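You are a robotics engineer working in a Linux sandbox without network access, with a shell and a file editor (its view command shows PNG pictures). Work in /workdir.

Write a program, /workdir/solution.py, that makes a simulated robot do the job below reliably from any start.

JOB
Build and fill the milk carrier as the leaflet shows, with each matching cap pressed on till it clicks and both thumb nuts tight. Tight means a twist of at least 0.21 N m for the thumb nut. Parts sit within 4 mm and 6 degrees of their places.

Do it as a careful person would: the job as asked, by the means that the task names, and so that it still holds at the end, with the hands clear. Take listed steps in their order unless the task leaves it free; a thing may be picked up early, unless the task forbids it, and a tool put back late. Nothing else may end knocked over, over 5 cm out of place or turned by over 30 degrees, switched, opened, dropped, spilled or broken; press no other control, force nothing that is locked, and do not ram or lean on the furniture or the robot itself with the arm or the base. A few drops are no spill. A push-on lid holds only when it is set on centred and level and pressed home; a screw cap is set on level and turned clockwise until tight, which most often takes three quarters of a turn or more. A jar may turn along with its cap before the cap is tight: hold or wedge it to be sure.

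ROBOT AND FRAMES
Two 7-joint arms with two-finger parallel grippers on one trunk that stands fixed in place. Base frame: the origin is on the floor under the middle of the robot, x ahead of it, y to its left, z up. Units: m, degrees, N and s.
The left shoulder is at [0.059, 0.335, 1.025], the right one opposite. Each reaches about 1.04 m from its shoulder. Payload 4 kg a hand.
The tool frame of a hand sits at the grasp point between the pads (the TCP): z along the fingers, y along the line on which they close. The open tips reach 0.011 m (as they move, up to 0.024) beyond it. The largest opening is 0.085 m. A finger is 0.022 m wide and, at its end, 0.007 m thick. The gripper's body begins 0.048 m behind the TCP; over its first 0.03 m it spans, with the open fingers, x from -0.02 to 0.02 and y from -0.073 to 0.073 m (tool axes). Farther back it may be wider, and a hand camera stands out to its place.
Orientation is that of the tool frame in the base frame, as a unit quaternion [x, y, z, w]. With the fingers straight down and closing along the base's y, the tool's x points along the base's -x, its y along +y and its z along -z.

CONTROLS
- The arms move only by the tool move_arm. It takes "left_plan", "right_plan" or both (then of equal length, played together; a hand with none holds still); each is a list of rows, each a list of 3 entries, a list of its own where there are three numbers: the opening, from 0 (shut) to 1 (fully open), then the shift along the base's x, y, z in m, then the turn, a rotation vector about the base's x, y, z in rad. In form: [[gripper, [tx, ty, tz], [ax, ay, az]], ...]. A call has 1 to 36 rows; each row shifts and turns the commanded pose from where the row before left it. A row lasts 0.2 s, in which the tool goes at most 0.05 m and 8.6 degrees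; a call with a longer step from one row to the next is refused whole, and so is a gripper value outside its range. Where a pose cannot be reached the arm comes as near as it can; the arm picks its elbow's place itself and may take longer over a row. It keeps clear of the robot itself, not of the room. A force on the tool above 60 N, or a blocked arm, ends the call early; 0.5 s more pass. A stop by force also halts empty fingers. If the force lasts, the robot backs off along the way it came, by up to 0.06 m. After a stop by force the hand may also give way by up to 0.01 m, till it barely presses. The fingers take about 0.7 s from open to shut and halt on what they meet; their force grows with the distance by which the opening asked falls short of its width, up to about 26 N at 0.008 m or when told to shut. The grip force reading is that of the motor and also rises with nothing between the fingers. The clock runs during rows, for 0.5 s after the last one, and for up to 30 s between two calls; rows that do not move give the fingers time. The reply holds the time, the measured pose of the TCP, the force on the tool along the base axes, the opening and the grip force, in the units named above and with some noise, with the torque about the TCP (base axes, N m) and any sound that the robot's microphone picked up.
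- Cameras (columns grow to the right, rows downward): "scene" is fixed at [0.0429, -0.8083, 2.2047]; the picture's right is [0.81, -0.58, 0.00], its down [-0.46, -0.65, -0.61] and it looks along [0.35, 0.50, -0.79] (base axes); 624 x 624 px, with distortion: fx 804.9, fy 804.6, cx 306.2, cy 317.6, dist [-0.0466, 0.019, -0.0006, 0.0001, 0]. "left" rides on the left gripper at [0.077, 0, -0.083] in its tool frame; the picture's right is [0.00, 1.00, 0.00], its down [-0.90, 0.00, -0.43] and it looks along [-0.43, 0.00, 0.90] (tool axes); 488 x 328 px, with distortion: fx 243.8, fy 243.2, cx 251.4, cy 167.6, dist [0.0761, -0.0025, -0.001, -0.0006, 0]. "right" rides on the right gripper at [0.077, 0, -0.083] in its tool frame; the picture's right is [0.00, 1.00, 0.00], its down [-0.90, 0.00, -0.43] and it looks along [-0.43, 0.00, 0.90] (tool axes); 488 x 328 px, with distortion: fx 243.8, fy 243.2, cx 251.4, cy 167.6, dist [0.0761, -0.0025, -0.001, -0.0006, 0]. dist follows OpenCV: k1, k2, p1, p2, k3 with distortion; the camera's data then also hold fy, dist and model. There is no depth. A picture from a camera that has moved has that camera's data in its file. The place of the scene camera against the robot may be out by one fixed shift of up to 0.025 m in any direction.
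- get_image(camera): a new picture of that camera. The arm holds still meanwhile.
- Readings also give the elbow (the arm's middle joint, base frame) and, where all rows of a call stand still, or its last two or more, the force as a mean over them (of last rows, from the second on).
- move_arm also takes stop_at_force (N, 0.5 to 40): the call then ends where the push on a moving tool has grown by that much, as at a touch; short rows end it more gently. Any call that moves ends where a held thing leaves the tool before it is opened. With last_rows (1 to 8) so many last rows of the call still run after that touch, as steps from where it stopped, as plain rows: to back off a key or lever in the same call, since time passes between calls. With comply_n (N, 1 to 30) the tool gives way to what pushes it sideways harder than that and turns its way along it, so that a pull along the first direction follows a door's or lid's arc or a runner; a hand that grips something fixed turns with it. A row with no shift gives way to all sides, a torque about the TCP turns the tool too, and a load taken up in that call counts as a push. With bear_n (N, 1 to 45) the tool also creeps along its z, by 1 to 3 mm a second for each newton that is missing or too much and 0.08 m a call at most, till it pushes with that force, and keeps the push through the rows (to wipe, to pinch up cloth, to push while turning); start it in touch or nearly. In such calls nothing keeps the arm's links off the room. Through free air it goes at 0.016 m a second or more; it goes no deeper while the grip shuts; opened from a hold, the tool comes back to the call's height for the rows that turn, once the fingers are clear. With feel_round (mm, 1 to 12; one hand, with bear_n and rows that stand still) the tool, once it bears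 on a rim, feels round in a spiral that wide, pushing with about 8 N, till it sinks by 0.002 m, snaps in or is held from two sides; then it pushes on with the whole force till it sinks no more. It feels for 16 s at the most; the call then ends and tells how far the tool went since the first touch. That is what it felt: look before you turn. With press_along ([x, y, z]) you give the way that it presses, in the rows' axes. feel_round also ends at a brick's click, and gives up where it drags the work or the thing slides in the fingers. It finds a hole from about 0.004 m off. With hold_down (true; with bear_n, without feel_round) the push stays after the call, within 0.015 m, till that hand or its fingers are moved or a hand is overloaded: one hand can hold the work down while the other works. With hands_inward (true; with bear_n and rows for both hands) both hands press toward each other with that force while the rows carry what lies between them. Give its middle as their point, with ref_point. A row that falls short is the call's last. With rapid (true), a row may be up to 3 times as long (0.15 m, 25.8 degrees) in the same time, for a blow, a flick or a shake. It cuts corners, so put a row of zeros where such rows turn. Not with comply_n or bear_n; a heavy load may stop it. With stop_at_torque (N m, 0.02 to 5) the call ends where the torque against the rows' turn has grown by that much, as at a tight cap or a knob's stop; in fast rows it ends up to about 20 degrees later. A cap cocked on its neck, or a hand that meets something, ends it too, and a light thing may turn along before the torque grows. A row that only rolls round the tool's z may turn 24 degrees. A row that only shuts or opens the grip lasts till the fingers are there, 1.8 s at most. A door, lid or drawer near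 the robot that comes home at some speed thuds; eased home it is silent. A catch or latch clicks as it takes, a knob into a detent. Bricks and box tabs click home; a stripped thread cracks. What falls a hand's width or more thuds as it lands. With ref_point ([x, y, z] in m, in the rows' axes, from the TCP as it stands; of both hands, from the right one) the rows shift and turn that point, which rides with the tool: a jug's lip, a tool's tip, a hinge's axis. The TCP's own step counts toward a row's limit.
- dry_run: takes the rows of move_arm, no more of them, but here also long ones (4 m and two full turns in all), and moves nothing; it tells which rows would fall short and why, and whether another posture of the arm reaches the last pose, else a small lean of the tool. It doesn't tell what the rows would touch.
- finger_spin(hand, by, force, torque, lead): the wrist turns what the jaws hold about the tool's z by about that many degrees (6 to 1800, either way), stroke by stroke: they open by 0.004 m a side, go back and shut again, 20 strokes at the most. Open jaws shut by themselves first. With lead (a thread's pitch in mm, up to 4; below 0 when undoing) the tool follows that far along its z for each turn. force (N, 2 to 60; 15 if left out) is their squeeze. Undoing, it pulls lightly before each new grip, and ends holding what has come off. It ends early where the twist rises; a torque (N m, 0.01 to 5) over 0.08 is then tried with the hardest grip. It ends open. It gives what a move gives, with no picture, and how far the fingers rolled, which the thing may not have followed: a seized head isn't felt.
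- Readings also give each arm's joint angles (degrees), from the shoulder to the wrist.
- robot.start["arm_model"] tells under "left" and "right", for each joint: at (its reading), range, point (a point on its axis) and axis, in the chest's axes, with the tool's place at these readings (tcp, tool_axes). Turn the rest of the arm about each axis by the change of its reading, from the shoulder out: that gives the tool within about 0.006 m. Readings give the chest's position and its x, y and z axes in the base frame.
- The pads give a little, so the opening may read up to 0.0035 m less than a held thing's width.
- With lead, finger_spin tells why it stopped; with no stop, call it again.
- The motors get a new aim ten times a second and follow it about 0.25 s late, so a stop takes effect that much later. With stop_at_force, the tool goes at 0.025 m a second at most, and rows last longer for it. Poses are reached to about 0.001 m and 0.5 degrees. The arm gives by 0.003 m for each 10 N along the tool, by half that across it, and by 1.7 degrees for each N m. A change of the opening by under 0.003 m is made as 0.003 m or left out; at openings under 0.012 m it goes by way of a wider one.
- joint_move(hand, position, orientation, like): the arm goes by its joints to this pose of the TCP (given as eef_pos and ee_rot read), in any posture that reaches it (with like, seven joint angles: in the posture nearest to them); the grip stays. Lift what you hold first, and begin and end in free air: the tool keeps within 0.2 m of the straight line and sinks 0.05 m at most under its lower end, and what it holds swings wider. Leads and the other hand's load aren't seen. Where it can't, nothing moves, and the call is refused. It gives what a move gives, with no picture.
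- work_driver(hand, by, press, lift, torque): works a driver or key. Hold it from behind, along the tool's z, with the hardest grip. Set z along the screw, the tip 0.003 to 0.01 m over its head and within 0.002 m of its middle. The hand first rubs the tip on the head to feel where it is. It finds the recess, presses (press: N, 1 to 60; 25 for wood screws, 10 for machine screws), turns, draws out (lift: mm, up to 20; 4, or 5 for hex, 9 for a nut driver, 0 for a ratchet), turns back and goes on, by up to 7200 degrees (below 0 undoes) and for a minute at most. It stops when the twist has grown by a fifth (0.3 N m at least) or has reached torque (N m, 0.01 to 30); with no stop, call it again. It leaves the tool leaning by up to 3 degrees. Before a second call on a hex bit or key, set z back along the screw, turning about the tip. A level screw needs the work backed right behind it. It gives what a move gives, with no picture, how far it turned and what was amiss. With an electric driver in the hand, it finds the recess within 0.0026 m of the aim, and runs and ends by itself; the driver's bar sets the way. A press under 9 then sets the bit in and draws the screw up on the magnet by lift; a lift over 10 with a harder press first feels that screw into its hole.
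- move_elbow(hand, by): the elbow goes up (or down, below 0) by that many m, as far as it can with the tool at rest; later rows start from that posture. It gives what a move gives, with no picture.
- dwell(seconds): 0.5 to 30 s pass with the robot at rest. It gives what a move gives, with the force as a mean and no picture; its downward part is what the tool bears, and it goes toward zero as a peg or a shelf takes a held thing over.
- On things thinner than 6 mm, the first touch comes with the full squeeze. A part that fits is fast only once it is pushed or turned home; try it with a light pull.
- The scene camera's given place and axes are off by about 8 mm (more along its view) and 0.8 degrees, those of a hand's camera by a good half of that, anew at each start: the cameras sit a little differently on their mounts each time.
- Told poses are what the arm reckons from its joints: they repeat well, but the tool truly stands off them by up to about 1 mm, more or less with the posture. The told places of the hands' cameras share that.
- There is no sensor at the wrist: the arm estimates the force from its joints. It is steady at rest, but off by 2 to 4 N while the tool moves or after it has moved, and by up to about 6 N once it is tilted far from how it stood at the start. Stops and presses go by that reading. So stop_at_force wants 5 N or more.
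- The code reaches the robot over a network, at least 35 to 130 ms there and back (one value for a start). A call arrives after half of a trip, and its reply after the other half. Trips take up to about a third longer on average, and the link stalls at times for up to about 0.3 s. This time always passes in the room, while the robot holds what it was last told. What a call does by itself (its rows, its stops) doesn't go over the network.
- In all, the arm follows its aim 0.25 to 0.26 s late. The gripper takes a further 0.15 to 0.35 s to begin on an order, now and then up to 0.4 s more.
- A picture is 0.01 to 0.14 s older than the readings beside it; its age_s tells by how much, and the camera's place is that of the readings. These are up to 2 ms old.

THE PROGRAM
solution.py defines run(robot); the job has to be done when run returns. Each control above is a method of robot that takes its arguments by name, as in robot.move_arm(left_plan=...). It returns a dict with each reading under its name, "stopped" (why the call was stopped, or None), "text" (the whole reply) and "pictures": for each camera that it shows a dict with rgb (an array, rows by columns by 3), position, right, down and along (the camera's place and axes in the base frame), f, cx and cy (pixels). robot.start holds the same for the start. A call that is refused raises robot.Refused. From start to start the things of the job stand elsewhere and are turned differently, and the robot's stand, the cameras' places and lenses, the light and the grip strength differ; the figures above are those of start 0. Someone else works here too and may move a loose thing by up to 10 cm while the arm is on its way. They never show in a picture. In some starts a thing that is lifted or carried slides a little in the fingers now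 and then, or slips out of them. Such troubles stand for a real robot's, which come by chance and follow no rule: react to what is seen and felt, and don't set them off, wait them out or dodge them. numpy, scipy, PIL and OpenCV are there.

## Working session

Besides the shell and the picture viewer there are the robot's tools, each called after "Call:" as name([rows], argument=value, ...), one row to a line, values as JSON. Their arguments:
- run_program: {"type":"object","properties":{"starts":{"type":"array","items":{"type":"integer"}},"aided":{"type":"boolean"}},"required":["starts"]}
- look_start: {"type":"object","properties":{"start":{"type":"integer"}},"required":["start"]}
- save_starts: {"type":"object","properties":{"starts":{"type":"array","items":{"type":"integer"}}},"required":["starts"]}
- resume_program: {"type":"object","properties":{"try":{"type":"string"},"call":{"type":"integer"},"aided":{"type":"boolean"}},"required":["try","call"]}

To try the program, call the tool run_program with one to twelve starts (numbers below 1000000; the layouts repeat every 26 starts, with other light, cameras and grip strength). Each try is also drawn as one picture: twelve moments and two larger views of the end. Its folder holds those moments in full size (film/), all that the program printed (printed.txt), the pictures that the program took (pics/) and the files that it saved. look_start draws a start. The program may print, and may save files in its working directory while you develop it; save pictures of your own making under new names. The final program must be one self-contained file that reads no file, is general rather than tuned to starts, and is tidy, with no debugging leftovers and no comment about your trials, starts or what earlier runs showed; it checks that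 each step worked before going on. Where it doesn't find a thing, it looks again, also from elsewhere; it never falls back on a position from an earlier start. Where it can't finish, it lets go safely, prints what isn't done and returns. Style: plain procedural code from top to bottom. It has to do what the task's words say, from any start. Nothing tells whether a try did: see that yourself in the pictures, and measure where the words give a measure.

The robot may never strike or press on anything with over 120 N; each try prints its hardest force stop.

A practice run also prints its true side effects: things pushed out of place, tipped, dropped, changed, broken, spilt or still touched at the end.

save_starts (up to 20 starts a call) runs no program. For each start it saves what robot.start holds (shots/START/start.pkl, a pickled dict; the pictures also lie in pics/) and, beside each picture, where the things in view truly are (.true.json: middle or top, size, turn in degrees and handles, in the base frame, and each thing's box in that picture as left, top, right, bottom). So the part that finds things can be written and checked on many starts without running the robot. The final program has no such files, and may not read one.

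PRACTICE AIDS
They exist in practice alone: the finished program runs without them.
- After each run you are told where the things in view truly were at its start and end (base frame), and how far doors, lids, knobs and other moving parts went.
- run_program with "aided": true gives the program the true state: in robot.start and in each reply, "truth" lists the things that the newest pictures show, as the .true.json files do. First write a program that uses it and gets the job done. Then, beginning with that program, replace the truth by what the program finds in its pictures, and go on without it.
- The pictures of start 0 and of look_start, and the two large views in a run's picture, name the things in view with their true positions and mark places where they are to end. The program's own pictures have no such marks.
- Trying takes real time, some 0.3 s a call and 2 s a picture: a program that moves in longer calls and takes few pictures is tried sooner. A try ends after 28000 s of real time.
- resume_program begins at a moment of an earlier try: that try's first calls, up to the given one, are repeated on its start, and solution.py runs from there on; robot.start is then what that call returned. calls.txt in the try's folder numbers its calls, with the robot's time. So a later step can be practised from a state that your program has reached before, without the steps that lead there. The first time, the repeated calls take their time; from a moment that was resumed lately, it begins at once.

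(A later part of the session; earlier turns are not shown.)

```bash
cd /workdir; for r in runs/03[346]_start*; do echo "$(basename $r) $(grep -m1 'search floor' $r/log.txt | sed 's/.*search//') | $(grep -m1 'search rack' $r/log.txt | sed 's/.*search//') | $(grep -m1 'search table' $r/log.txt | sed 's/.*search//')"; done; diff -r bak/src_034 bak/src_036 | head -400
```

```text
033_start105  floor 1 [[711.0, -8.0]] 0.4s |  rack 1 [[752.0, 234.0]] 9.0s |  table 1 [[485.0, 531.0]] 3.0s
033_start106  floor 1 [[710.0, -80.0]] 0.2s |  rack 1 [[702.0, 175.0]] 8.5s |  table 1 [[483.0, 481.0]] 2.5s
033_start107  floor 1 [[712.0, -90.0]] 0.3s |  rack 1 [[671.0, 175.0]] 7.0s |  table 1 [[483.0, 481.0]] 3.2s
033_start108  floor 1 [[699.0, -29.0]] 0.2s |  rack 1 [[714.0, 202.0]] 7.9s |  table 1 [[486.0, 549.0]] 2.5s
033_start109  floor 1 [[700.0, 36.0]] 0.5s |  rack 1 [[755.0, 302.0]] 8.8s |  table 1 [[486.0, 581.0]] 2.9s
033_start110  floor 1 [[701.0, -32.0]] 0.4s |  rack 1 [[687.0, 213.0]] 9.2s |  table 1 [[484.0, 530.0]] 3.0s
033_start111  floor 1 [[713.0, -79.0]] 0.2s |  rack 1 [[732.0, 193.0]] 5.2s |  table 1 [[484.0, 480.0]] 2.1s
033_start112  floor 1 [[411.0, -590.0]] 0.2s |  rack 1 [[588.0, -427.0]] 2.5s |  table 1 [[646.0, -38.0]] 1.5s
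033_start116  floor 1 [[441.0, -634.0]] 0.3s |  rack 1 [[672.0, -461.0]] 2.7s |  table 1 [[683.0, -73.0]] 1.1s
033_start119  floor 1 [[626.0, 436.0]] 0.3s |  rack 1 [[472.0, 624.0]] 5.0s |  table 1 [[74.0, 684.0]] 1.7s
033_start123  floor 1 [[400.0, -603.0]] 0.2s |  rack 1 [[585.0, -447.0]] 3.1s |  table 1 [[648.0, -38.0]] 1.1s
033_start126  floor 1 [[431.0, -631.0]] 0.2s |  rack 1 [[603.0, -449.0]] 2.4s |  table 1 [[681.0, -72.0]] 1.1s
034_start107  floor 1 [[712.0, -90.0]] 0.3s |  rack 1 [[671.0, 175.0]] 4.9s |  table 1 [[482.0, 480.0]] 1.7s
034_start111  floor 1 [[713.0, -79.0]] 0.2s |  rack 1 [[732.0, 193.0]] 4.3s |  table 1 [[485.0, 480.0]] 1.6s
034_start119  floor 1 [[626.0, 436.0]] 0.2s |  rack 1 [[472.0, 624.0]] 2.5s |  table 1 [[74.0, 684.0]] 1.0s
034_start130  floor 1 [[696.0, 19.0]] 0.2s |  rack 1 [[751.0, 266.0]] 5.7s |  table 1 [[482.0, 596.0]] 1.8s
034_start131  floor 1 [[713.0, -14.0]] 0.3s |  rack 1 [[750.0, 236.0]] 5.6s |  table 1 [[482.0, 531.0]] 1.8s
034_start132  floor 1 [[711.0, -76.0]] 0.3s |  rack 1 [[703.0, 175.0]] 4.3s |  table 1 [[485.0, 481.0]] 1.6s
034_start133  floor 1 [[716.0, -91.0]] 0.2s |  rack 1 [[673.0, 176.0]] 4.5s |  table 1 [[485.0, 481.0]] 1.8s
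034_start134  floor 1 [[710.0, -18.0]] 0.3s |  rack 1 [[713.0, 202.0]] 4.7s |  table 1 [[485.0, 531.0]] 1.7s
034_start135  floor 1 [[691.0, 48.0]] 0.2s |  rack 1 [[754.0, 304.0]] 4.9s |  table 1 [[485.0, 582.0]] 1.7s
034_start136  floor 1 [[703.0, -32.0]] 0.3s |  rack 1 [[688.0, 213.0]] 5.4s |  table 1 [[485.0, 530.0]] 1.8s
034_start137  floor 1 [[702.0, -80.0]] 0.3s |  rack 1 [[731.0, 194.0]] 4.4s |  table 1 [[483.0, 480.0]] 1.8s
034_start82  floor 1 [[706.0, -26.0]] 0.2s |  rack 1 [[712.0, 202.0]] 4.1s |  table 1 [[485.0, 531.0]] 1.6s
036_start132  floor 1 [[711.0, -76.0]] 0.3s |  rack 1 [[702.0, 174.0]] 4.9s |  table 1 [[483.0, 481.0]] 1.8s
036_start133  floor 1 [[716.0, -91.0]] 0.3s |  rack 1 [[674.0, 176.0]] 4.9s |  table 1 [[486.0, 481.0]] 1.8s
036_start138  floor 1 [[407.0, -584.0]] 0.2s |  rack 1 [[587.0, -426.0]] 3.0s |  table 1 [[659.0, -25.0]] 1.2s
036_start139  floor 1 [[689.0, -6.0]] 0.3s |  rack 1 [[708.0, 269.0]] 4.9s |  table 1 [[485.0, 581.0]] 1.8s
036_start140  floor 1 [[698.0, -75.0]] 0.2s |  rack 1 [[736.0, 161.0]] 5.5s |  table 1 [[485.0, 480.0]] 1.7s
036_start141  floor 1 [[746.0, 235.0]] 0.3s |  rack 1 [[744.0, 279.0]] 3.1s |  table 1 [[464.0, 599.0]] 1.8s
036_start142  floor 1 [[443.0, -623.0]] 0.3s |  rack 1 [[673.0, -460.0]] 2.9s |  table 1 [[684.0, -72.0]] 1.2s
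036_start143  floor 1 [[712.0, -82.0]] 0.2s |  rack 1 [[733.0, 173.0]] 5.3s |  table 1 [[488.0, 481.0]] 1.8s
036_start144  floor 1 [[694.0, -94.0]] 0.3s |  rack 1 [[745.0, 163.0]] 5.4s |  table 1 [[485.0, 481.0]] 1.8s
036_start145  floor 1 [[484.0, 633.0]] 0.2s |  rack 1 [[472.0, 622.0]] 2.8s |  table 1 [] 1.1s
036_start146  floor 1 [[755.0, 196.0]] 0.3s |  rack 1 [[744.0, 165.0]] 5.2s |  table 1 [[811.0, -561.0]] 1.5s
036_start147  floor 1 [[682.0, 68.0]] 0.3s |  rack 1 [[686.0, 313.0]] 5.2s |  table 1 [[483.0, 630.0]] 1.7s
diff -r bak/src_034/a_base.py bak/src_036/a_base.py
22c22
< DOWN = np.diag([1.0, -1.0, -1.0])
---
> DOWN = np.diag([1.0, -1.0, -1.0, 1.0])
57,59c57,59
< def random_frames(places):
<     result = np.tile(np.eye(4), (len(places), 1, 1))
<     result[:, :3, :3], result[:, :3, 3] = Rotation.from_quat(DICE.normal(size=(len(places), 4))).as_matrix(), places
---
> def frames_at(turns, places=0.0):
>     result = np.tile(np.eye(4), (len(turns), 1, 1))
>     result[:, :3, :3], result[:, :3, 3] = turns.as_matrix(), places
62a63,66
> def random_frames(places):
>     return frames_at(Rotation.from_quat(DICE.normal(size=(len(places), 4))), places)
> 
> 
164d167
<     result = np.tile(np.eye(4), (len(poses), 1, 1))
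166,168c169
<     result[:, :3, :3] = turn.as_matrix() @ DOWN
<     result[:, :3, 3] = poses[:, :3]
<     return result
---
>     return frames_at(turn, poses[:, :3]) @ DOWN
183c184
<     turn = Rotation.from_matrix(frames[:, :3, :3] @ DOWN)
---
>     turn = Rotation.from_matrix((frames @ DOWN)[:, :3, :3])
204c205
<     """With the elbow on top, the margins of the wrist's distance from the shoulder and from the parked hand, of the upper arm's rise and of the wrist's bend and roll."""
---
>     """With the elbow on top, the margins of the wrist's distance from the shoulder and from the parked hand, of the upper arm's rise and of the wrist's three joints."""
213c214,215
<     forearm = cosine * line - np.sqrt(1 - cosine ** 2) * unit([0, 0, 1] - line * line[:, 2:])
---
>     sine, top = np.sqrt(1 - cosine ** 2), unit([0, 0, 1] - line * line[:, 2:])
>     forearm = cosine * line - sine * top
214a217
>     wring = np.arctan2((np.cross(line, top) * along).sum(1), -((sine * line + cosine * top) * along).sum(1))
220,221c223,224
<     return np.array([0.727 - distance, distance - 0.35, parked - 0.24, 0.2 * (83 * DEG - rise),
<                      0.2 * (113 * DEG - bend), 0.2 * (bend - 18 * DEG), 0.2 * (167 * DEG - np.abs(roll))])
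---
>     angles = np.array([83 * DEG - rise, 135 * DEG - np.abs(wring), 113 * DEG - bend, bend - 18 * DEG, 167 * DEG - np.abs(roll)])
>     return np.vstack([0.727 - distance, distance - 0.35, parked - 0.24, 0.2 * angles])
264,268c267
<     reply = STATE["reply"]
<     result = np.eye(4)
<     result[:3, :3] = Rotation.from_quat(reply[side + "_ee_rot"]).as_matrix()
<     result[:3, 3] = reply[side + "_eef_pos"]
<     return result
---
>     return frames_at(Rotation.from_quat([reading(side, "ee_rot")]), reading(side, "eef_pos"))[0]
280a280,302
> def linkage(side, angles):
>     """For each set of joint angles: the tool's frame, a point on each joint's axis, and these axes."""
>     start = STATE["robot"].start
>     model, points, axes = start["arm_model"][side], [], []
>     where = frames_at(Rotation.from_matrix([np.transpose(start["chest axes"])]), start["chest position"])
>     for point, axis, turn in zip(np.array(model["point"]), unit(np.array(model["axis"])), (angles - model["at"]).T * DEG):
>         where = where @ frames_at(Rotation.from_rotvec(np.outer(turn, axis)), point)
>         points.append(where[:, :3, 3])
>         axes.append(where[:, :3, :3] @ axis)
>         where = where @ frame(*-point)
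>     return where @ frames_at(Rotation.from_matrix([np.transpose(model["tool_axes"])]), model["tcp"]), np.stack(points, 1), np.stack(axes, 1)
> 
> 
> def stepped(side, angles, goal, swing=0.0):
>     """The joint angles after the least change that brings the tool to the goal, as the arm itself would make it, and a swing of the elbow."""
>     where, points, axes = linkage(side, angles)
>     rates = np.concatenate([np.cross(axes, where[:, None, :3, 3] - points), axes], 2).transpose(0, 2, 1)
>     rates = np.concatenate([rates, np.linalg.svd(rates)[2][:, 6:]], 1)
>     turn = Rotation.from_matrix(goal[:3, :3] @ where[:, :3, :3].transpose(0, 2, 1)).as_rotvec()
>     error = np.column_stack([(goal - where)[:, :3, 3], turn, swing * np.sign(np.linalg.det(rates))])
>     return angles + np.clip(np.linalg.pinv(rates) @ error[..., None] / DEG, -30, 30)[..., 0]
> 
> 
285d306
<     chest = np.array(robot.start["chest axes"], float)
288c309
<         HANDS[side] = {"shoulder": robot.start["chest position"] + np.array(model["point"][1]) @ chest,
---
>         HANDS[side] = {"shoulder": linkage(side, reading(side, "joint angles")[None])[1][0, 1],
diff -r bak/src_034/c_wvision2.py bak/src_036/c_wvision2.py
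155,156c155
<     turn = np.tile(np.eye(4), (len(frames), 1, 1))
<     turn[:, :3, :3] = Rotation.from_rotvec(unit(axes) * np.arcsin(np.linalg.norm(axes, axis=1, keepdims=True))).as_matrix()
---
>     turn = frames_at(Rotation.from_rotvec(unit(axes) * np.arcsin(np.linalg.norm(axes, axis=1, keepdims=True))))
225,227c224,225
<         stirs = np.tile(np.eye(4), (len(frames), 24, 1, 1))
<         stirs[..., :3, :3] = Rotation.from_rotvec(DICE.normal(size=(len(frames) * 24, 3)) * spread / size).as_matrix().reshape(-1, 24, 3, 3)
<         stirs[..., :3, 3] = DICE.normal(size=(len(frames), 24, 3)) * spread / 2
---
>         twirl, shift = DICE.normal(size=(2, len(frames) * 24, 3)) * spread
>         stirs = frames_at(Rotation.from_rotvec(twirl / size), shift / 2).reshape(-1, 24, 4, 4)
diff -r bak/src_034/d_plan.py bak/src_036/d_plan.py
155c155
<     return where @ frame(tilt=(0, -lean)) @ np.diag([1.0, -1, -1, 1]) @ frame(z=-tip_of(opening))
---
>     return where @ frame(tilt=(0, -lean)) @ DOWN @ frame(z=-tip_of(opening))
diff -r bak/src_034/e_look.py bak/src_036/e_look.py
16,25c16,50
< def elbow_room(side):
<     return -placed(np.linalg.inv(STATE["wall"]), reading(side, "elbow"))[1]
< 
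< 
< def mind_elbow(side):
<     """Raise an elbow that has swung out toward the wall."""
<     shoulder = HANDS[side]["shoulder"]
<     sideways = unit(np.cross([0, 0, 1], backed(tool(side), WRIST)[:3, 3] - shoulder))
<     if elbow_room(side) < 0.12 and (reading(side, "elbow") - shoulder) @ sideways * (sideways @ STATE["wall"][:3, 1]) > 0.02:
<         take_reply(STATE["robot"].move_elbow(hand=side, by=0.1))
---
> def comfort(side, angles):
>     """How far each posture keeps the elbow from the wall, the joints from their ends and from lining up, and the elbow from lying far over."""
>     _, points, axes = linkage(side, angles)
>     sizes, over = np.abs(angles), np.abs(np.arcsin(axes[:, 3, 2])) / DEG
>     margins = np.column_stack([[158, 120, 158, 180, 158, 114, 160] - sizes, sizes[:, 1] - 5, sizes[:, 5] - 8 - 0.8 * over, 46 - over])
>     return np.minimum(-placed(np.linalg.inv(STATE["wall"]), points[:, 3])[:, 1] - 0.11, 0.2 * DEG * margins.min(1))
> 
> 
> def swing_elbow(side, postures):
>     """Go through the postures with the tool at rest. Returns whether the arm did."""
>     robot, where = STATE["robot"], frame_of(HANDS[side]["aim"])
>     pose = {"position": where[:3, 3].tolist(), "orientation": Rotation.from_matrix(where[:3, :3]).as_quat().tolist()}
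>     try:
>         return not any(take_reply(robot.joint_move(hand=side, like=like, **pose))["stopped"] for like in postures.tolist())
>     except robot.Refused:
>         return False
> 
> 
> def mind_elbow(side, path):
>     """Swing the elbow round if the path would else lead the arm into an awkward posture. Returns how many steps the arm can then go."""
>     swings = [np.tile(reading(side, "joint angles"), (2, 1))]
>     for _ in range(12):
>         swings.append(stepped(side, swings[-1], tool(side), np.array([-10, 10]) * DEG))
>     postures = [np.concatenate(swings)]
>     for goal in frames_of(path[:60]):
>         postures.append(stepped(side, postures[-1], goal))
>     ease = np.minimum(comfort(side, np.concatenate(postures)), 0.03).reshape(len(postures), -1, 2)
>     worst, barred = np.minimum.accumulate(ease[1:]), np.minimum.accumulate(ease[0]) < min(ease[0, 0, 0], 0) - 0.002
>     merit = np.average(worst, 0, 0.93 ** np.arange(len(worst))) - 0.0005 * np.arange(13)[:, None] - barred
>     far, way = np.unravel_index(np.argmax(merit), merit.shape) if worst[-1, 0, 0] < 0 else (0, 0)
>     if not swing_elbow(side, np.array(swings)[1:far + 1, way]):
>         far = 0
>         if worst[0, 0, 0] < min(ease[0, 0, 0], -0.035):
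>             raise Blocked(f"no room for the {side} elbow")
>     return int(np.clip(np.sum(worst[:, far, way] > min(ease[0, far, way], 0) - 0.006), 1, 12 if worst[-1, far, way] < 0.03 else 36))
29,30c54,55
<     """Go along the path, in shorter stretches the nearer the elbow is to the wall. Returns why the arm was stopped, or None."""
<     hand, stopped = HANDS[side], None
---
>     """Go along the path, stretch by stretch. Returns why the arm was stopped, or None."""
>     stopped = None
32,33c57
<         count = int(np.clip((elbow_room(side) - 0.07) / (0.012 if hand["holds"] else 0.025), 2, 36))
<         stopped, path = play({side: np.vstack([hand["aim"], path[:count]])}), path[count:]
---
>         count = mind_elbow(side, path)
35c59,60
<         mind_elbow(side)
---
>         stopped, path = play({side: np.vstack([HANDS[side]["aim"], path[:count]])}), path[count:]
>     check_held(side)
83,84c108
<     frames = np.tile(np.eye(4), (len(options), 1, 1))
<     frames[:, :3, :3] = Rotation.from_euler("ZYZ", [heading, -lean, roll] + options[:, [1, 3, 2]] * [1, -1, 1]).as_matrix() @ DOWN
---
>     frames = frames_at(Rotation.from_euler("ZYZ", [heading, -lean, roll] + options[:, [1, 3, 2]] * [1, -1, 1])) @ DOWN
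diff -r bak/src_034/f_handle.py bak/src_036/f_handle.py
113c113
<     """Take from the view whether the held thing has slid along the fingers or turned between the pads.
---
>     """Take from the view whether the held thing has slid down or turned between the pads.
124,127c124,128
<     slips = np.array(list(itertools.product(np.arange(-24, 40) * 0.0005, np.arange(-0.25, 0.25, 0.0005 / lever), np.arange(-2, 3) * 0.0005)))
<     steps = np.tile(np.eye(4), (len(slips), 1, 1))
<     steps[:, :3, :3] = Rotation.from_rotvec(slips[:, 1:2] * [0, 1, 0]).as_matrix()
<     steps[:, :3, 3] = slips[:, [2, 1, 0]] * [1, 0, 1] + [0, 0, 0.012] - 0.012 * steps[:, :3, 2]
---
>     down = unit(view["tool"][2, :3] * [-1, 0, -1] + [0, 0, 0.05])
>     farthest, aside = (60, 8) if ground else (40, 2)
>     slips = np.array(list(itertools.product(np.arange(-24, farthest), np.arange(-500, 500, 1 / lever), np.arange(-aside, aside + 1)))) * 0.0005
>     steps = frames_at(Rotation.from_rotvec(slips[:, 1:2] * [0, 1, 0]), slips[:, [0, 2]] @ [down, np.cross([0, 1, 0], down)])
>     steps[:, :3, 3] += 0.012 * ([0, 0, 1] - steps[:, :3, 2])
129c130
<     moves = np.array([shifts(seen, view["tool"] @ step @ hand["grip"]) for step in (frame(z=0.002), frame(tilt=(0, 0.002 / lever)))])
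---
>     moves = np.array([shifts(seen, view["tool"] @ step @ hand["grip"]) for step in (frame(*0.002 * down), frame(tilt=(0, 0.002 / lever)))])
138c139
<     best = np.argmax(merit - np.minimum(sizes[:, :2], 0.003).sum(1) * 30 - sizes @ [3, 3, 30])
---
>     best = np.argmax(merit - np.minimum(sizes[:, :2], 0.003).sum(1) * 30 - sizes @ [3, 3, 20])
```

```bash
cd /workdir; cat src/c_vision.py
```

```text
# ---------------------------------------------------------------- seeing

def make_view(camera, picture):
    view = {"camera": camera, "image": picture["rgb"].astype(np.float32), "told": np.eye(4), "hand": NOTHING,
            "lens": (picture["f"], picture["fy"], picture["cx"], picture["cy"], *picture["dist"])}
    view["told"][:3] = np.column_stack([picture[key] for key in ("right", "down", "along", "position")])
    if camera in SIDES:
        view["tool"] = tool(camera)
        view["tool"][:3, :3] = view["told"][:3, :3] @ CAMERA_AXES.T
        view["told"][:3, 3] = placed(view["tool"], CAMERA_AT)
        view["hand"] = view["tool"] @ hand_boxes(float(np.clip(reading(camera, "opening"), 0, WIDEST)))[6:]
    return view


def snap(camera):
    view = make_view(camera, STATE["robot"].get_image(camera=camera)["pictures"][camera])
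    if camera in SIDES and HANDS[camera]["holds"]:
        THINGS[HANDS[camera]["holds"]]["at"] = view["tool"] @ HANDS[camera]["grip"]
    return view


def moved(where, twist):
    """The frame shifted and turned in its own axes."""
    step = np.eye(4)
    step[:3, :3], step[:3, 3] = cv2.Rodrigues(np.array(twist[3:], float))[0], twist[:3]
    return where @ step


def eye_of(view):
    return moved(view["told"], HANDS[view["camera"]]["mount"]) if view["camera"] in SIDES else view["told"]


def project(view, points, eye=None):
    """The pixels of points, and whether they lie in the picture."""
    eye = eye_of(view) if eye is None else eye
    local = (points - eye[:3, 3]) @ eye[:3, :3]
    fx, fy, cx, cy, k1, k2, p1, p2, k3 = view["lens"]
    x, y = local[..., 0] / np.maximum(local[..., 2], 0.005), local[..., 1] / np.maximum(local[..., 2], 0.005)
    r = np.minimum(x * x + y * y, 3.0)
    scale = 1 + r * (k1 + r * (k2 + r * k3))
    u = fx * (x * scale + 2 * p1 * x * y + p2 * (r + 2 * x * x)) + cx
    v = fy * (y * scale + 2 * p2 * x * y + p1 * (r + 2 * y * y)) + cy
    (rows, columns), rim = view["image"].shape[:2], view.get("rim", 3)
    return np.stack([u, v], -1), (local[..., 2] > 0.02) & (u > rim) & (u < columns - 1 - rim) & (v > rim) & (v < rows - 1 - rim)


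def tints(view):
    logs = np.log(cv2.GaussianBlur(view["image"], (0, 0), 0.8) + 4)
    return np.dstack([logs[..., 0] - logs[..., 1], logs[..., 1] - logs[..., 2], logs[..., 1]])


def table_grey(views):
    """The most common nearly neutral tint of middling brightness."""
    samples = np.vstack([tints(view)[::3, ::3].reshape(-1, 3) for view in views])
    samples = samples[(np.abs(samples - [0.02, 0.06, 4.65]) < [0.16, 0.16, 0.55]).all(1)]
    grey = np.median(samples, axis=0)
    for width in (0.08, 0.05, 0.04):
        grey = np.median(samples[(np.abs(samples - grey)[:, :2] < width).all(1)], axis=0)
    return grey


def colour_map(view):
    """For each pixel, one bit for each colour that it may have."""
    if "colours" not in view:
        tint = tints(view) - STATE.get(view["camera"] + " grey", table_grey([view]))
        view["colours"] = sum(2 ** bit * (cv2.inRange(tint, np.array(span[::2], float), np.array(span[1::2], float)) > 0)
                              for bit, span in enumerate(COLOURS.values()))
    return view["colours"]


def cover_map(view, names):
    """For each pixel, the height of the tallest known thing or finger that it shows."""
    cover = np.zeros(view["image"].shape[:2], np.float32)
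    boxes = np.concatenate([boxes_of(names), view["hand"]])
    corners = (boxes[:, None, :3] @ np.array(list(itertools.product((-1, 1), (-1, 1), (-1, 1), (1,))))[..., None])[..., 0]
    pixels, tops = np.clip(project(view, corners)[0], -2000, 2000), corners[..., 2].max(1)
    for i in np.argsort(tops):
        cv2.fillConvexPoly(cover, cv2.convexHull(pixels[i].round().astype(np.int32)), float(tops[i]))
    return cv2.dilate(cover, np.ones((5, 5), np.uint8))


def movables(but=()):
    return [name for name in THINGS if name not in ("table", "leaflet", *but)]


def probe(views, covers, samples, spots, is_round):
    """For a thing at each of the spots (x, y, z, yaw): in how many views each sample has its colour, and in how many it shows."""
    wanted = samples[:, 3].round().astype(int)
    hits, shown = np.zeros((2, len(spots), len(samples)))
    for view, cover in zip(views, covers):
        away = view["told"][:2, 3] - spots[:, :2]
        turn = np.exp(1j * (np.arctan2(away[:, 1:], away[:, :1]) if is_round else spots[:, 3:])) * (samples[:, 0] + 1j * samples[:, 1])
        points = spots[:, None, :3] + np.stack([turn.real, turn.imag, 0 * turn.real + samples[:, 2]], -1)
        pixels, inside = project(view, points)
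        u, v = np.where(inside[..., None], pixels + 0.5, 0).astype(int).transpose(2, 0, 1)
        inside &= cover[v, u] < points[..., 2] + 0.001
        hits += inside & ((colour_map(view)[v, u] & np.abs(wanted) > 0) == (wanted > 0))
        shown += inside
    return hits, shown


def candidates(of_kind, views, middle, radius, step=0.005, yaws=None):
    """Frames within the radius at which the colours fit this kind of thing, best first, with their scores."""
    model, covers = KINDS[of_kind], [cover_map(view, movables()) for view in views]
    samples, is_round = model["probes"], not model["symmetry"]
    if yaws is None:
        yaws = np.arange(0, model["symmetry"] or 0.1, min(1.5 * step / model["radius"], 20 * DEG))
    grid = np.mgrid[-radius:radius:step, -radius:radius:step].reshape(2, -1).T
    grid = grid[np.linalg.norm(grid, axis=1) < radius] + middle[:2]
    grid = np.column_stack([grid, np.full(len(grid), model["height"]), np.full(len(grid), yaws[len(yaws) // 2])])
    hits, shown = probe(views, covers, samples[:1], grid, is_round)
    grid = grid[(hits[:, 0] > 0.3 * shown[:, 0]) | (of_kind == "table")]
    spots, scores = [], []
    for yaw in yaws:
        spots.append(np.column_stack([grid[:, :3], np.full(len(grid), yaw)]))
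        hits, shown = probe(views, covers, samples, spots[-1], is_round)
        scores.append(((hits + 0.1) / (shown + 0.2)) @ samples[:, 4])
    spots, scores = np.vstack(spots), np.concatenate(scores)
    while len(spots) and scores.max() > 0.55:
        best = np.argmax(scores)
        yield frame(*spots[best]), scores[best]
        keep = np.linalg.norm((spots - spots[best])[:, :2], axis=1) > 0.025
        spots, scores = spots[keep], scores[keep]


def trace(view, name, span):
    """The points on a thing's edges that the view shows, their pixels and normals, and the contrast along each normal."""
    edges, where, eye = model_of(name)["edges"], THINGS[name]["at"], eye_of(view)
    points = placed(where, edges[:, :3])
    along, first, second = (edges[:, 3:12].reshape(-1, 3, 3) @ where[:3, :3].T).transpose(1, 0, 2)
    sight = eye[:3, 3] - points
    distance = np.linalg.norm(sight, axis=1)
    widths = np.column_stack([(first * sight).sum(1), (second * sight).sum(1)]) * edges[:, 12:] * view["lens"][0] / distance[:, None] ** 2
    outline = widths[:, 0] * widths[:, 1] < 0
    crease = (widths.min(1) > 2) & ((first * second).sum(1) < 0.87)
    pixels, inside = project(view, points)
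    tangent = project(view, points + 0.001 * along)[0] - pixels
    keep = np.flatnonzero(inside & (outline | crease) & (np.linalg.norm(tangent, axis=1) > 0.3e-3 * view["lens"][0] / distance))
    if len(keep):
        keep = keep[~hidden(eye[:3, 3], points[keep], np.concatenate([boxes_of(movables([name])), view["hand"]]))]
    if len(keep):
        keep = keep[~hidden(eye[:3, 3], points[keep], boxes_of([name]), 0.006)]
    if not len(keep):
        return None
    pixels, tangent = pixels[keep], unit(tangent[keep])
    normal = tangent[:, ::-1] * [-1, 1]
    half = int(4 * (np.clip(1.5 * span * view["lens"][0] / distance[keep].min(), 0, 45) + 4))
    line = pixels[:, None] + normal[:, None] * (np.arange(-half - 3, half + 4) / 4)[:, None]
    profile = sum(cv2.remap(view["image"], *(line + k * tangent[:, None]).astype(np.float32).transpose(2, 0, 1), cv2.INTER_CUBIC,
                            borderMode=cv2.BORDER_REPLICATE) for k in (-1, 0, 1)) / 3
    contrast = np.linalg.norm(profile[:, 6:] - profile[:, :-6], axis=2)
    level = cv2.blur(profile.mean(2), (25, 1))[:, 3:-3]
    return {"view": view, "points": edges[keep, :3], "pixels": pixels, "normal": normal, "contrast": contrast / (level + 30)}


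def trace_all(views, name, span):
    """The traces of a thing and of the boards that it carries, with their points in its own frame."""
    traces = []
    for view, part in itertools.product(views, members(name)):
        seen = trace(view, part, span) if part == name or THINGS[part]["kind"] not in LOOSE else None
        if seen:
            traces.append(dict(seen, points=placed(np.linalg.inv(THINGS[name]["at"]) @ THINGS[part]["at"], seen["points"])))
    return traces


def shifts(seen, where, eye=None):
    """How far along their normals the traced points lie, in pixels, with the thing at another frame."""
    return ((project(seen["view"], placed(where, seen["points"]), eye)[0] - seen["pixels"]) * seen["normal"]).sum(1)


def peaks(seen, near, width):
    """The place of the best edge within `width` pixels of `near` on each normal, and its weight."""
    contrast = seen["contrast"]
    half, rows = contrast.shape[1] // 2, np.arange(len(contrast))
    away = (np.arange(-half + 1, half) / 4 - near[:, None]) / width
    top = (contrast[:, 1:-1] >= contrast[:, 2:]) & (contrast[:, 1:-1] > contrast[:, :-2]) & (np.abs(away) < 1)
    merit = top * contrast[:, 1:-1] * (1 - 0.7 * away ** 2)
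    index = np.argmax(merit, axis=1) + 1
    before, peak, after = contrast[rows, index - 1], contrast[rows, index], contrast[rows, index + 1]
    place = (index - half + 0.5 * (before - after) / np.minimum(before - 2 * peak + after, -1e-9)) / 4
    weight = (merit.max(1) > 0) * np.clip((peak - 0.04) / 0.15, 0, 1)
    return np.where(weight > 0, place, near), weight


def edge_strength(view, pixels, normals):
    """How well pixels lie on edges that run across these normals: near 1 on clear edges and 0 off them."""
    if "tensor" not in view:
        image = cv2.GaussianBlur(cv2.resize(view["image"], None, fx=3, fy=3, interpolation=cv2.INTER_CUBIC), (0, 0), 2)
        dy, dx = np.gradient(image, 1 / 3, axis=(0, 1))
        tensor = np.dstack([(dx * dx).sum(2), 2 * (dx * dy).sum(2), (dy * dy).sum(2)])
        usual = cv2.GaussianBlur(tensor[..., 0] + tensor[..., 2], (0, 0), 8) + (0.02 * (image.mean(2) + 30)) ** 2
        view["tensor"] = tensor / (2.5 * usual[..., None])
    u, v = np.moveaxis((3 * pixels + 1.5).astype(int), -1, 0)
    return np.minimum((view["tensor"][v, u] * (normals[..., [0, 0, 1]] * normals[..., [0, 1, 1]])).sum(-1), 1.2)


def edge_match(view, frames, points, normals, weights):
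    """For each frame, the weighted mean edge strength at a thing's points."""
    pixels, inside = project(view, points @ frames[:, :3, :3].transpose(0, 2, 1) + frames[:, None, :3, 3])
    return (inside * edge_strength(view, pixels * inside[..., None], normals)) @ weights / np.maximum(inside @ weights, 0.7 * weights.sum())


def on_table(name):
    """The ways in which a thing can move on the table, each scaled to move its edges by about one unit."""
    model, axes = model_of(name), THINGS[name]["at"][:3, :3]
    ways = np.kron(np.diag([1, 1 / model["radius"]]), axes)
    return ways[[0, 1, 5] if model["symmetry"] or abs(axes[2, 2]) < 0.95 else [0, 1]]


def align(name, views, span, ways=None, stiffness=None):
    """Move a thing's model onto its edges in the views, by up to `span` in each of the ways.

    Returns the share of its edge points that lie on edges and the uncertainty of each way.
    """
    ways = on_table(name) if ways is None else ways
    stiffness = np.full(len(ways), 0.3 / span) if stiffness is None else stiffness
    start, total = THINGS[name]["at"], np.zeros(len(ways))
    for coarse in (True, False):
        traces = trace_all(views, name, span if coarse else 0.001)
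        if not traces:
            return 0.0, np.full(len(ways), span)
        slopes = [np.column_stack([shifts(seen, moved(start, (total + 1e-4 * way) @ ways)) for way in np.eye(len(ways))]) / 1e-4 for seen in traces]
        slope, step = np.vstack(slopes), np.zeros(len(ways))
        if coarse:
            count = min(len(ways), 3)
            steps = int(np.clip(span * np.percentile(np.abs(slope[:, :count]).max(1), 80), 2, 11 if count == 3 else 30))
            grid = np.array(list(itertools.product(np.linspace(-span, span, 2 * steps + 1), repeat=count)), np.float32)
            merit = np.zeros(len(grid))
            for seen, part in zip(traces, slopes):
                few = slice(None, None, 1 + len(slope) // 500)
                contrast = np.tanh(seen["contrast"][few] / 0.25)
                index = np.clip(4 * grid @ part[few, :count].T.astype(np.float32) + contrast.shape[1] / 2, 0, contrast.shape[1] - 1)
                merit += contrast[np.arange(len(contrast)), index.astype(int)].sum(1)
            step[:count] = grid[np.argmax(merit * (1 - 0.03 * (grid ** 2).sum(1) / span ** 2))]
        for width in (2.5, 2.0) if coarse else (1.5, 1.5):
            place, weight = np.hstack([peaks(seen, part @ step, width) for seen, part in zip(traces, slopes)])
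            for _ in range(4):
                trust = weight / (1 + ((place - slope @ step) / (0.3 * width)) ** 2)
                normal = slope.T @ (slope * trust[:, None]) + np.diag(stiffness ** 2)
                step = np.linalg.solve(normal, slope.T @ (trust * place) - stiffness ** 2 * total)
        total = total + step
        set_frame(name, moved(start, total @ ways))
    share = np.mean((weight > 0.3) * (np.abs(place - slope @ step) < 0.8)) * min(1, len(place) / 12)
    return share, 0.5 * np.sqrt(np.diag(np.linalg.inv(normal)))


def search(of_kind, count, views, middle, radius, span=0.006, least=1.15, **grid):
    """The frames of up to `count` new things of a kind within the radius, whose colours and edges both fit."""
    tried = []
    for where, score in itertools.islice(candidates(of_kind, views, middle, radius, **grid), 2 * count + 4):
        add_thing("trial", of_kind, where)
        share = align("trial", views, span)[0]
        tried.append((score + share, THINGS.pop("trial")["at"]))
    taken, found = boxes_of(movables() if of_kind in LOOSE else []), []
    for merit, where in sorted(tried, key=lambda trial: -trial[0]):
        boxes = where @ KINDS[of_kind]["boxes"]
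        if merit > least and len(found) < count and gaps(boxes[None], taken)[0] > -0.006:
            found.append(where)
            taken = np.concatenate([taken, boxes])
    return found


def search_edges(name, views, radius, turn):
    """Look for a known thing around its last place by its edges alone. Returns whether it was found."""
    start, tried = THINGS[name]["at"], []
    grid = np.mgrid[-radius:radius:0.002, -radius:radius:0.002].reshape(2, -1).T
    grid = np.array([frame(x, y) for x, y in grid if np.hypot(x, y) < radius])
    traces = trace_all(views, name, 0.001)
    few = slice(None, None, 1 + sum(len(seen["points"]) for seen in traces) // 240)
    weights = [np.ones(len(seen["points"][few])) for seen in traces]
    for yaw in np.arange(-turn, turn, 0.003 / model_of(name)["radius"]):
        frames = grid @ start @ frame(yaw=yaw)
        merit = sum(edge_match(seen["view"], frames, seen["points"][few], seen["normal"][few], weight) * weight.sum() for seen, weight in zip(traces, weights))
        tried.append((np.max(merit), frames[np.argmax(merit)]))
    best, most = start, 0.5
    for _, where in sorted(tried, key=lambda trial: -trial[0])[:8]:
        set_frame(name, where)
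        share = align(name, views, 0.003)[0]
        if share > most:
            best, most = THINGS[name]["at"], share
    set_frame(name, best)
    return best is not start


def paint_of(name, views):
    """Whether a bottle's label or a cap is red or green; None if the views don't show it."""
    spot = np.array([[*THINGS[name]["at"][:3, 3], 0]])
    samples = model_of(name)["probes"]
    samples = samples[samples[:, 3] == PAINT]
    covers = [cover_map(view, movables([name])) for view in views]
    red, green = (probe(views, covers, samples * [1, 1, 1, colours(paint) / PAINT, 1], spot, True)[0].sum() for paint in ("red", "green"))
    return "red" if red > 2 * green + 1 else "green" if green > 2 * red + 1 else None


def trace_pads(view, span):
    """The trace of the shut pads, at the depth at which they fit the view best."""
    options = []
    for depth in (0, -span / 2.5, span / 2.5):
        add_thing("pads", "pads", view["tool"] @ PADS @ frame(z=depth))
        options.append((align("pads", [view], span, np.eye(6)[:2])[0], trace(view, "pads", 0.001)))
    del THINGS["pads"]
    return max(options, key=lambda option: option[0])[1]


def calibrate(views):
    """Fit the mounts of the hands' cameras to the edges of the floor and of the shut pads."""
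    blends = []
    for side in SIDES:
        own = [view for view in views if view["camera"] == side]
        blends += [dict(view, image=np.mean([each["image"] for each in own], axis=0), hand=NOTHING) for view in own[:1]]
    for floor_span, pad_span in ((0.016, None), (0.002, 0.012), (0.002, 0.002), (0.001, 0.001)):
        floor, found = THINGS["floor"]["at"], []
        for view in views:
            if align("floor", [view], floor_span)[0] > 0.4:
                found.append((None, trace(view, "floor", 0.001)))
            THINGS["floor"]["at"] = floor
        found += [(view["tool"] @ PADS, trace_pads(view, pad_span)) for view in blends if pad_span]
        found = [(where, seen, *peaks(seen, np.zeros(len(seen["points"])), 1.5)) for where, seen in found if seen]

        def misfit(values):
            at, mount = moved(floor, values[12:] @ on_table("floor")), dict(zip(SIDES, values[:12].reshape(2, 6)))
            errors = [(shifts(seen, at if where is None else where, moved(seen["view"]["told"], mount[seen["view"]["camera"]])) - place) * weight
                      for where, seen, place, weight in found]
            return np.concatenate(errors + [values * ([100, 100, 100, 50, 50, 50] * 2 + [10] * 3)])

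        values = np.concatenate([HANDS[side]["mount"] for side in SIDES] + [np.zeros(3)])
        values = least_squares(misfit, values, loss="soft_l1", f_scale=0.3, x_scale=1e-3, max_nfev=25).x
        THINGS["floor"]["at"] = moved(floor, values[12:] @ on_table("floor"))
        for side, mount in zip(SIDES, values[:12].reshape(2, 6)):
            HANDS[side]["mount"] = mount
```

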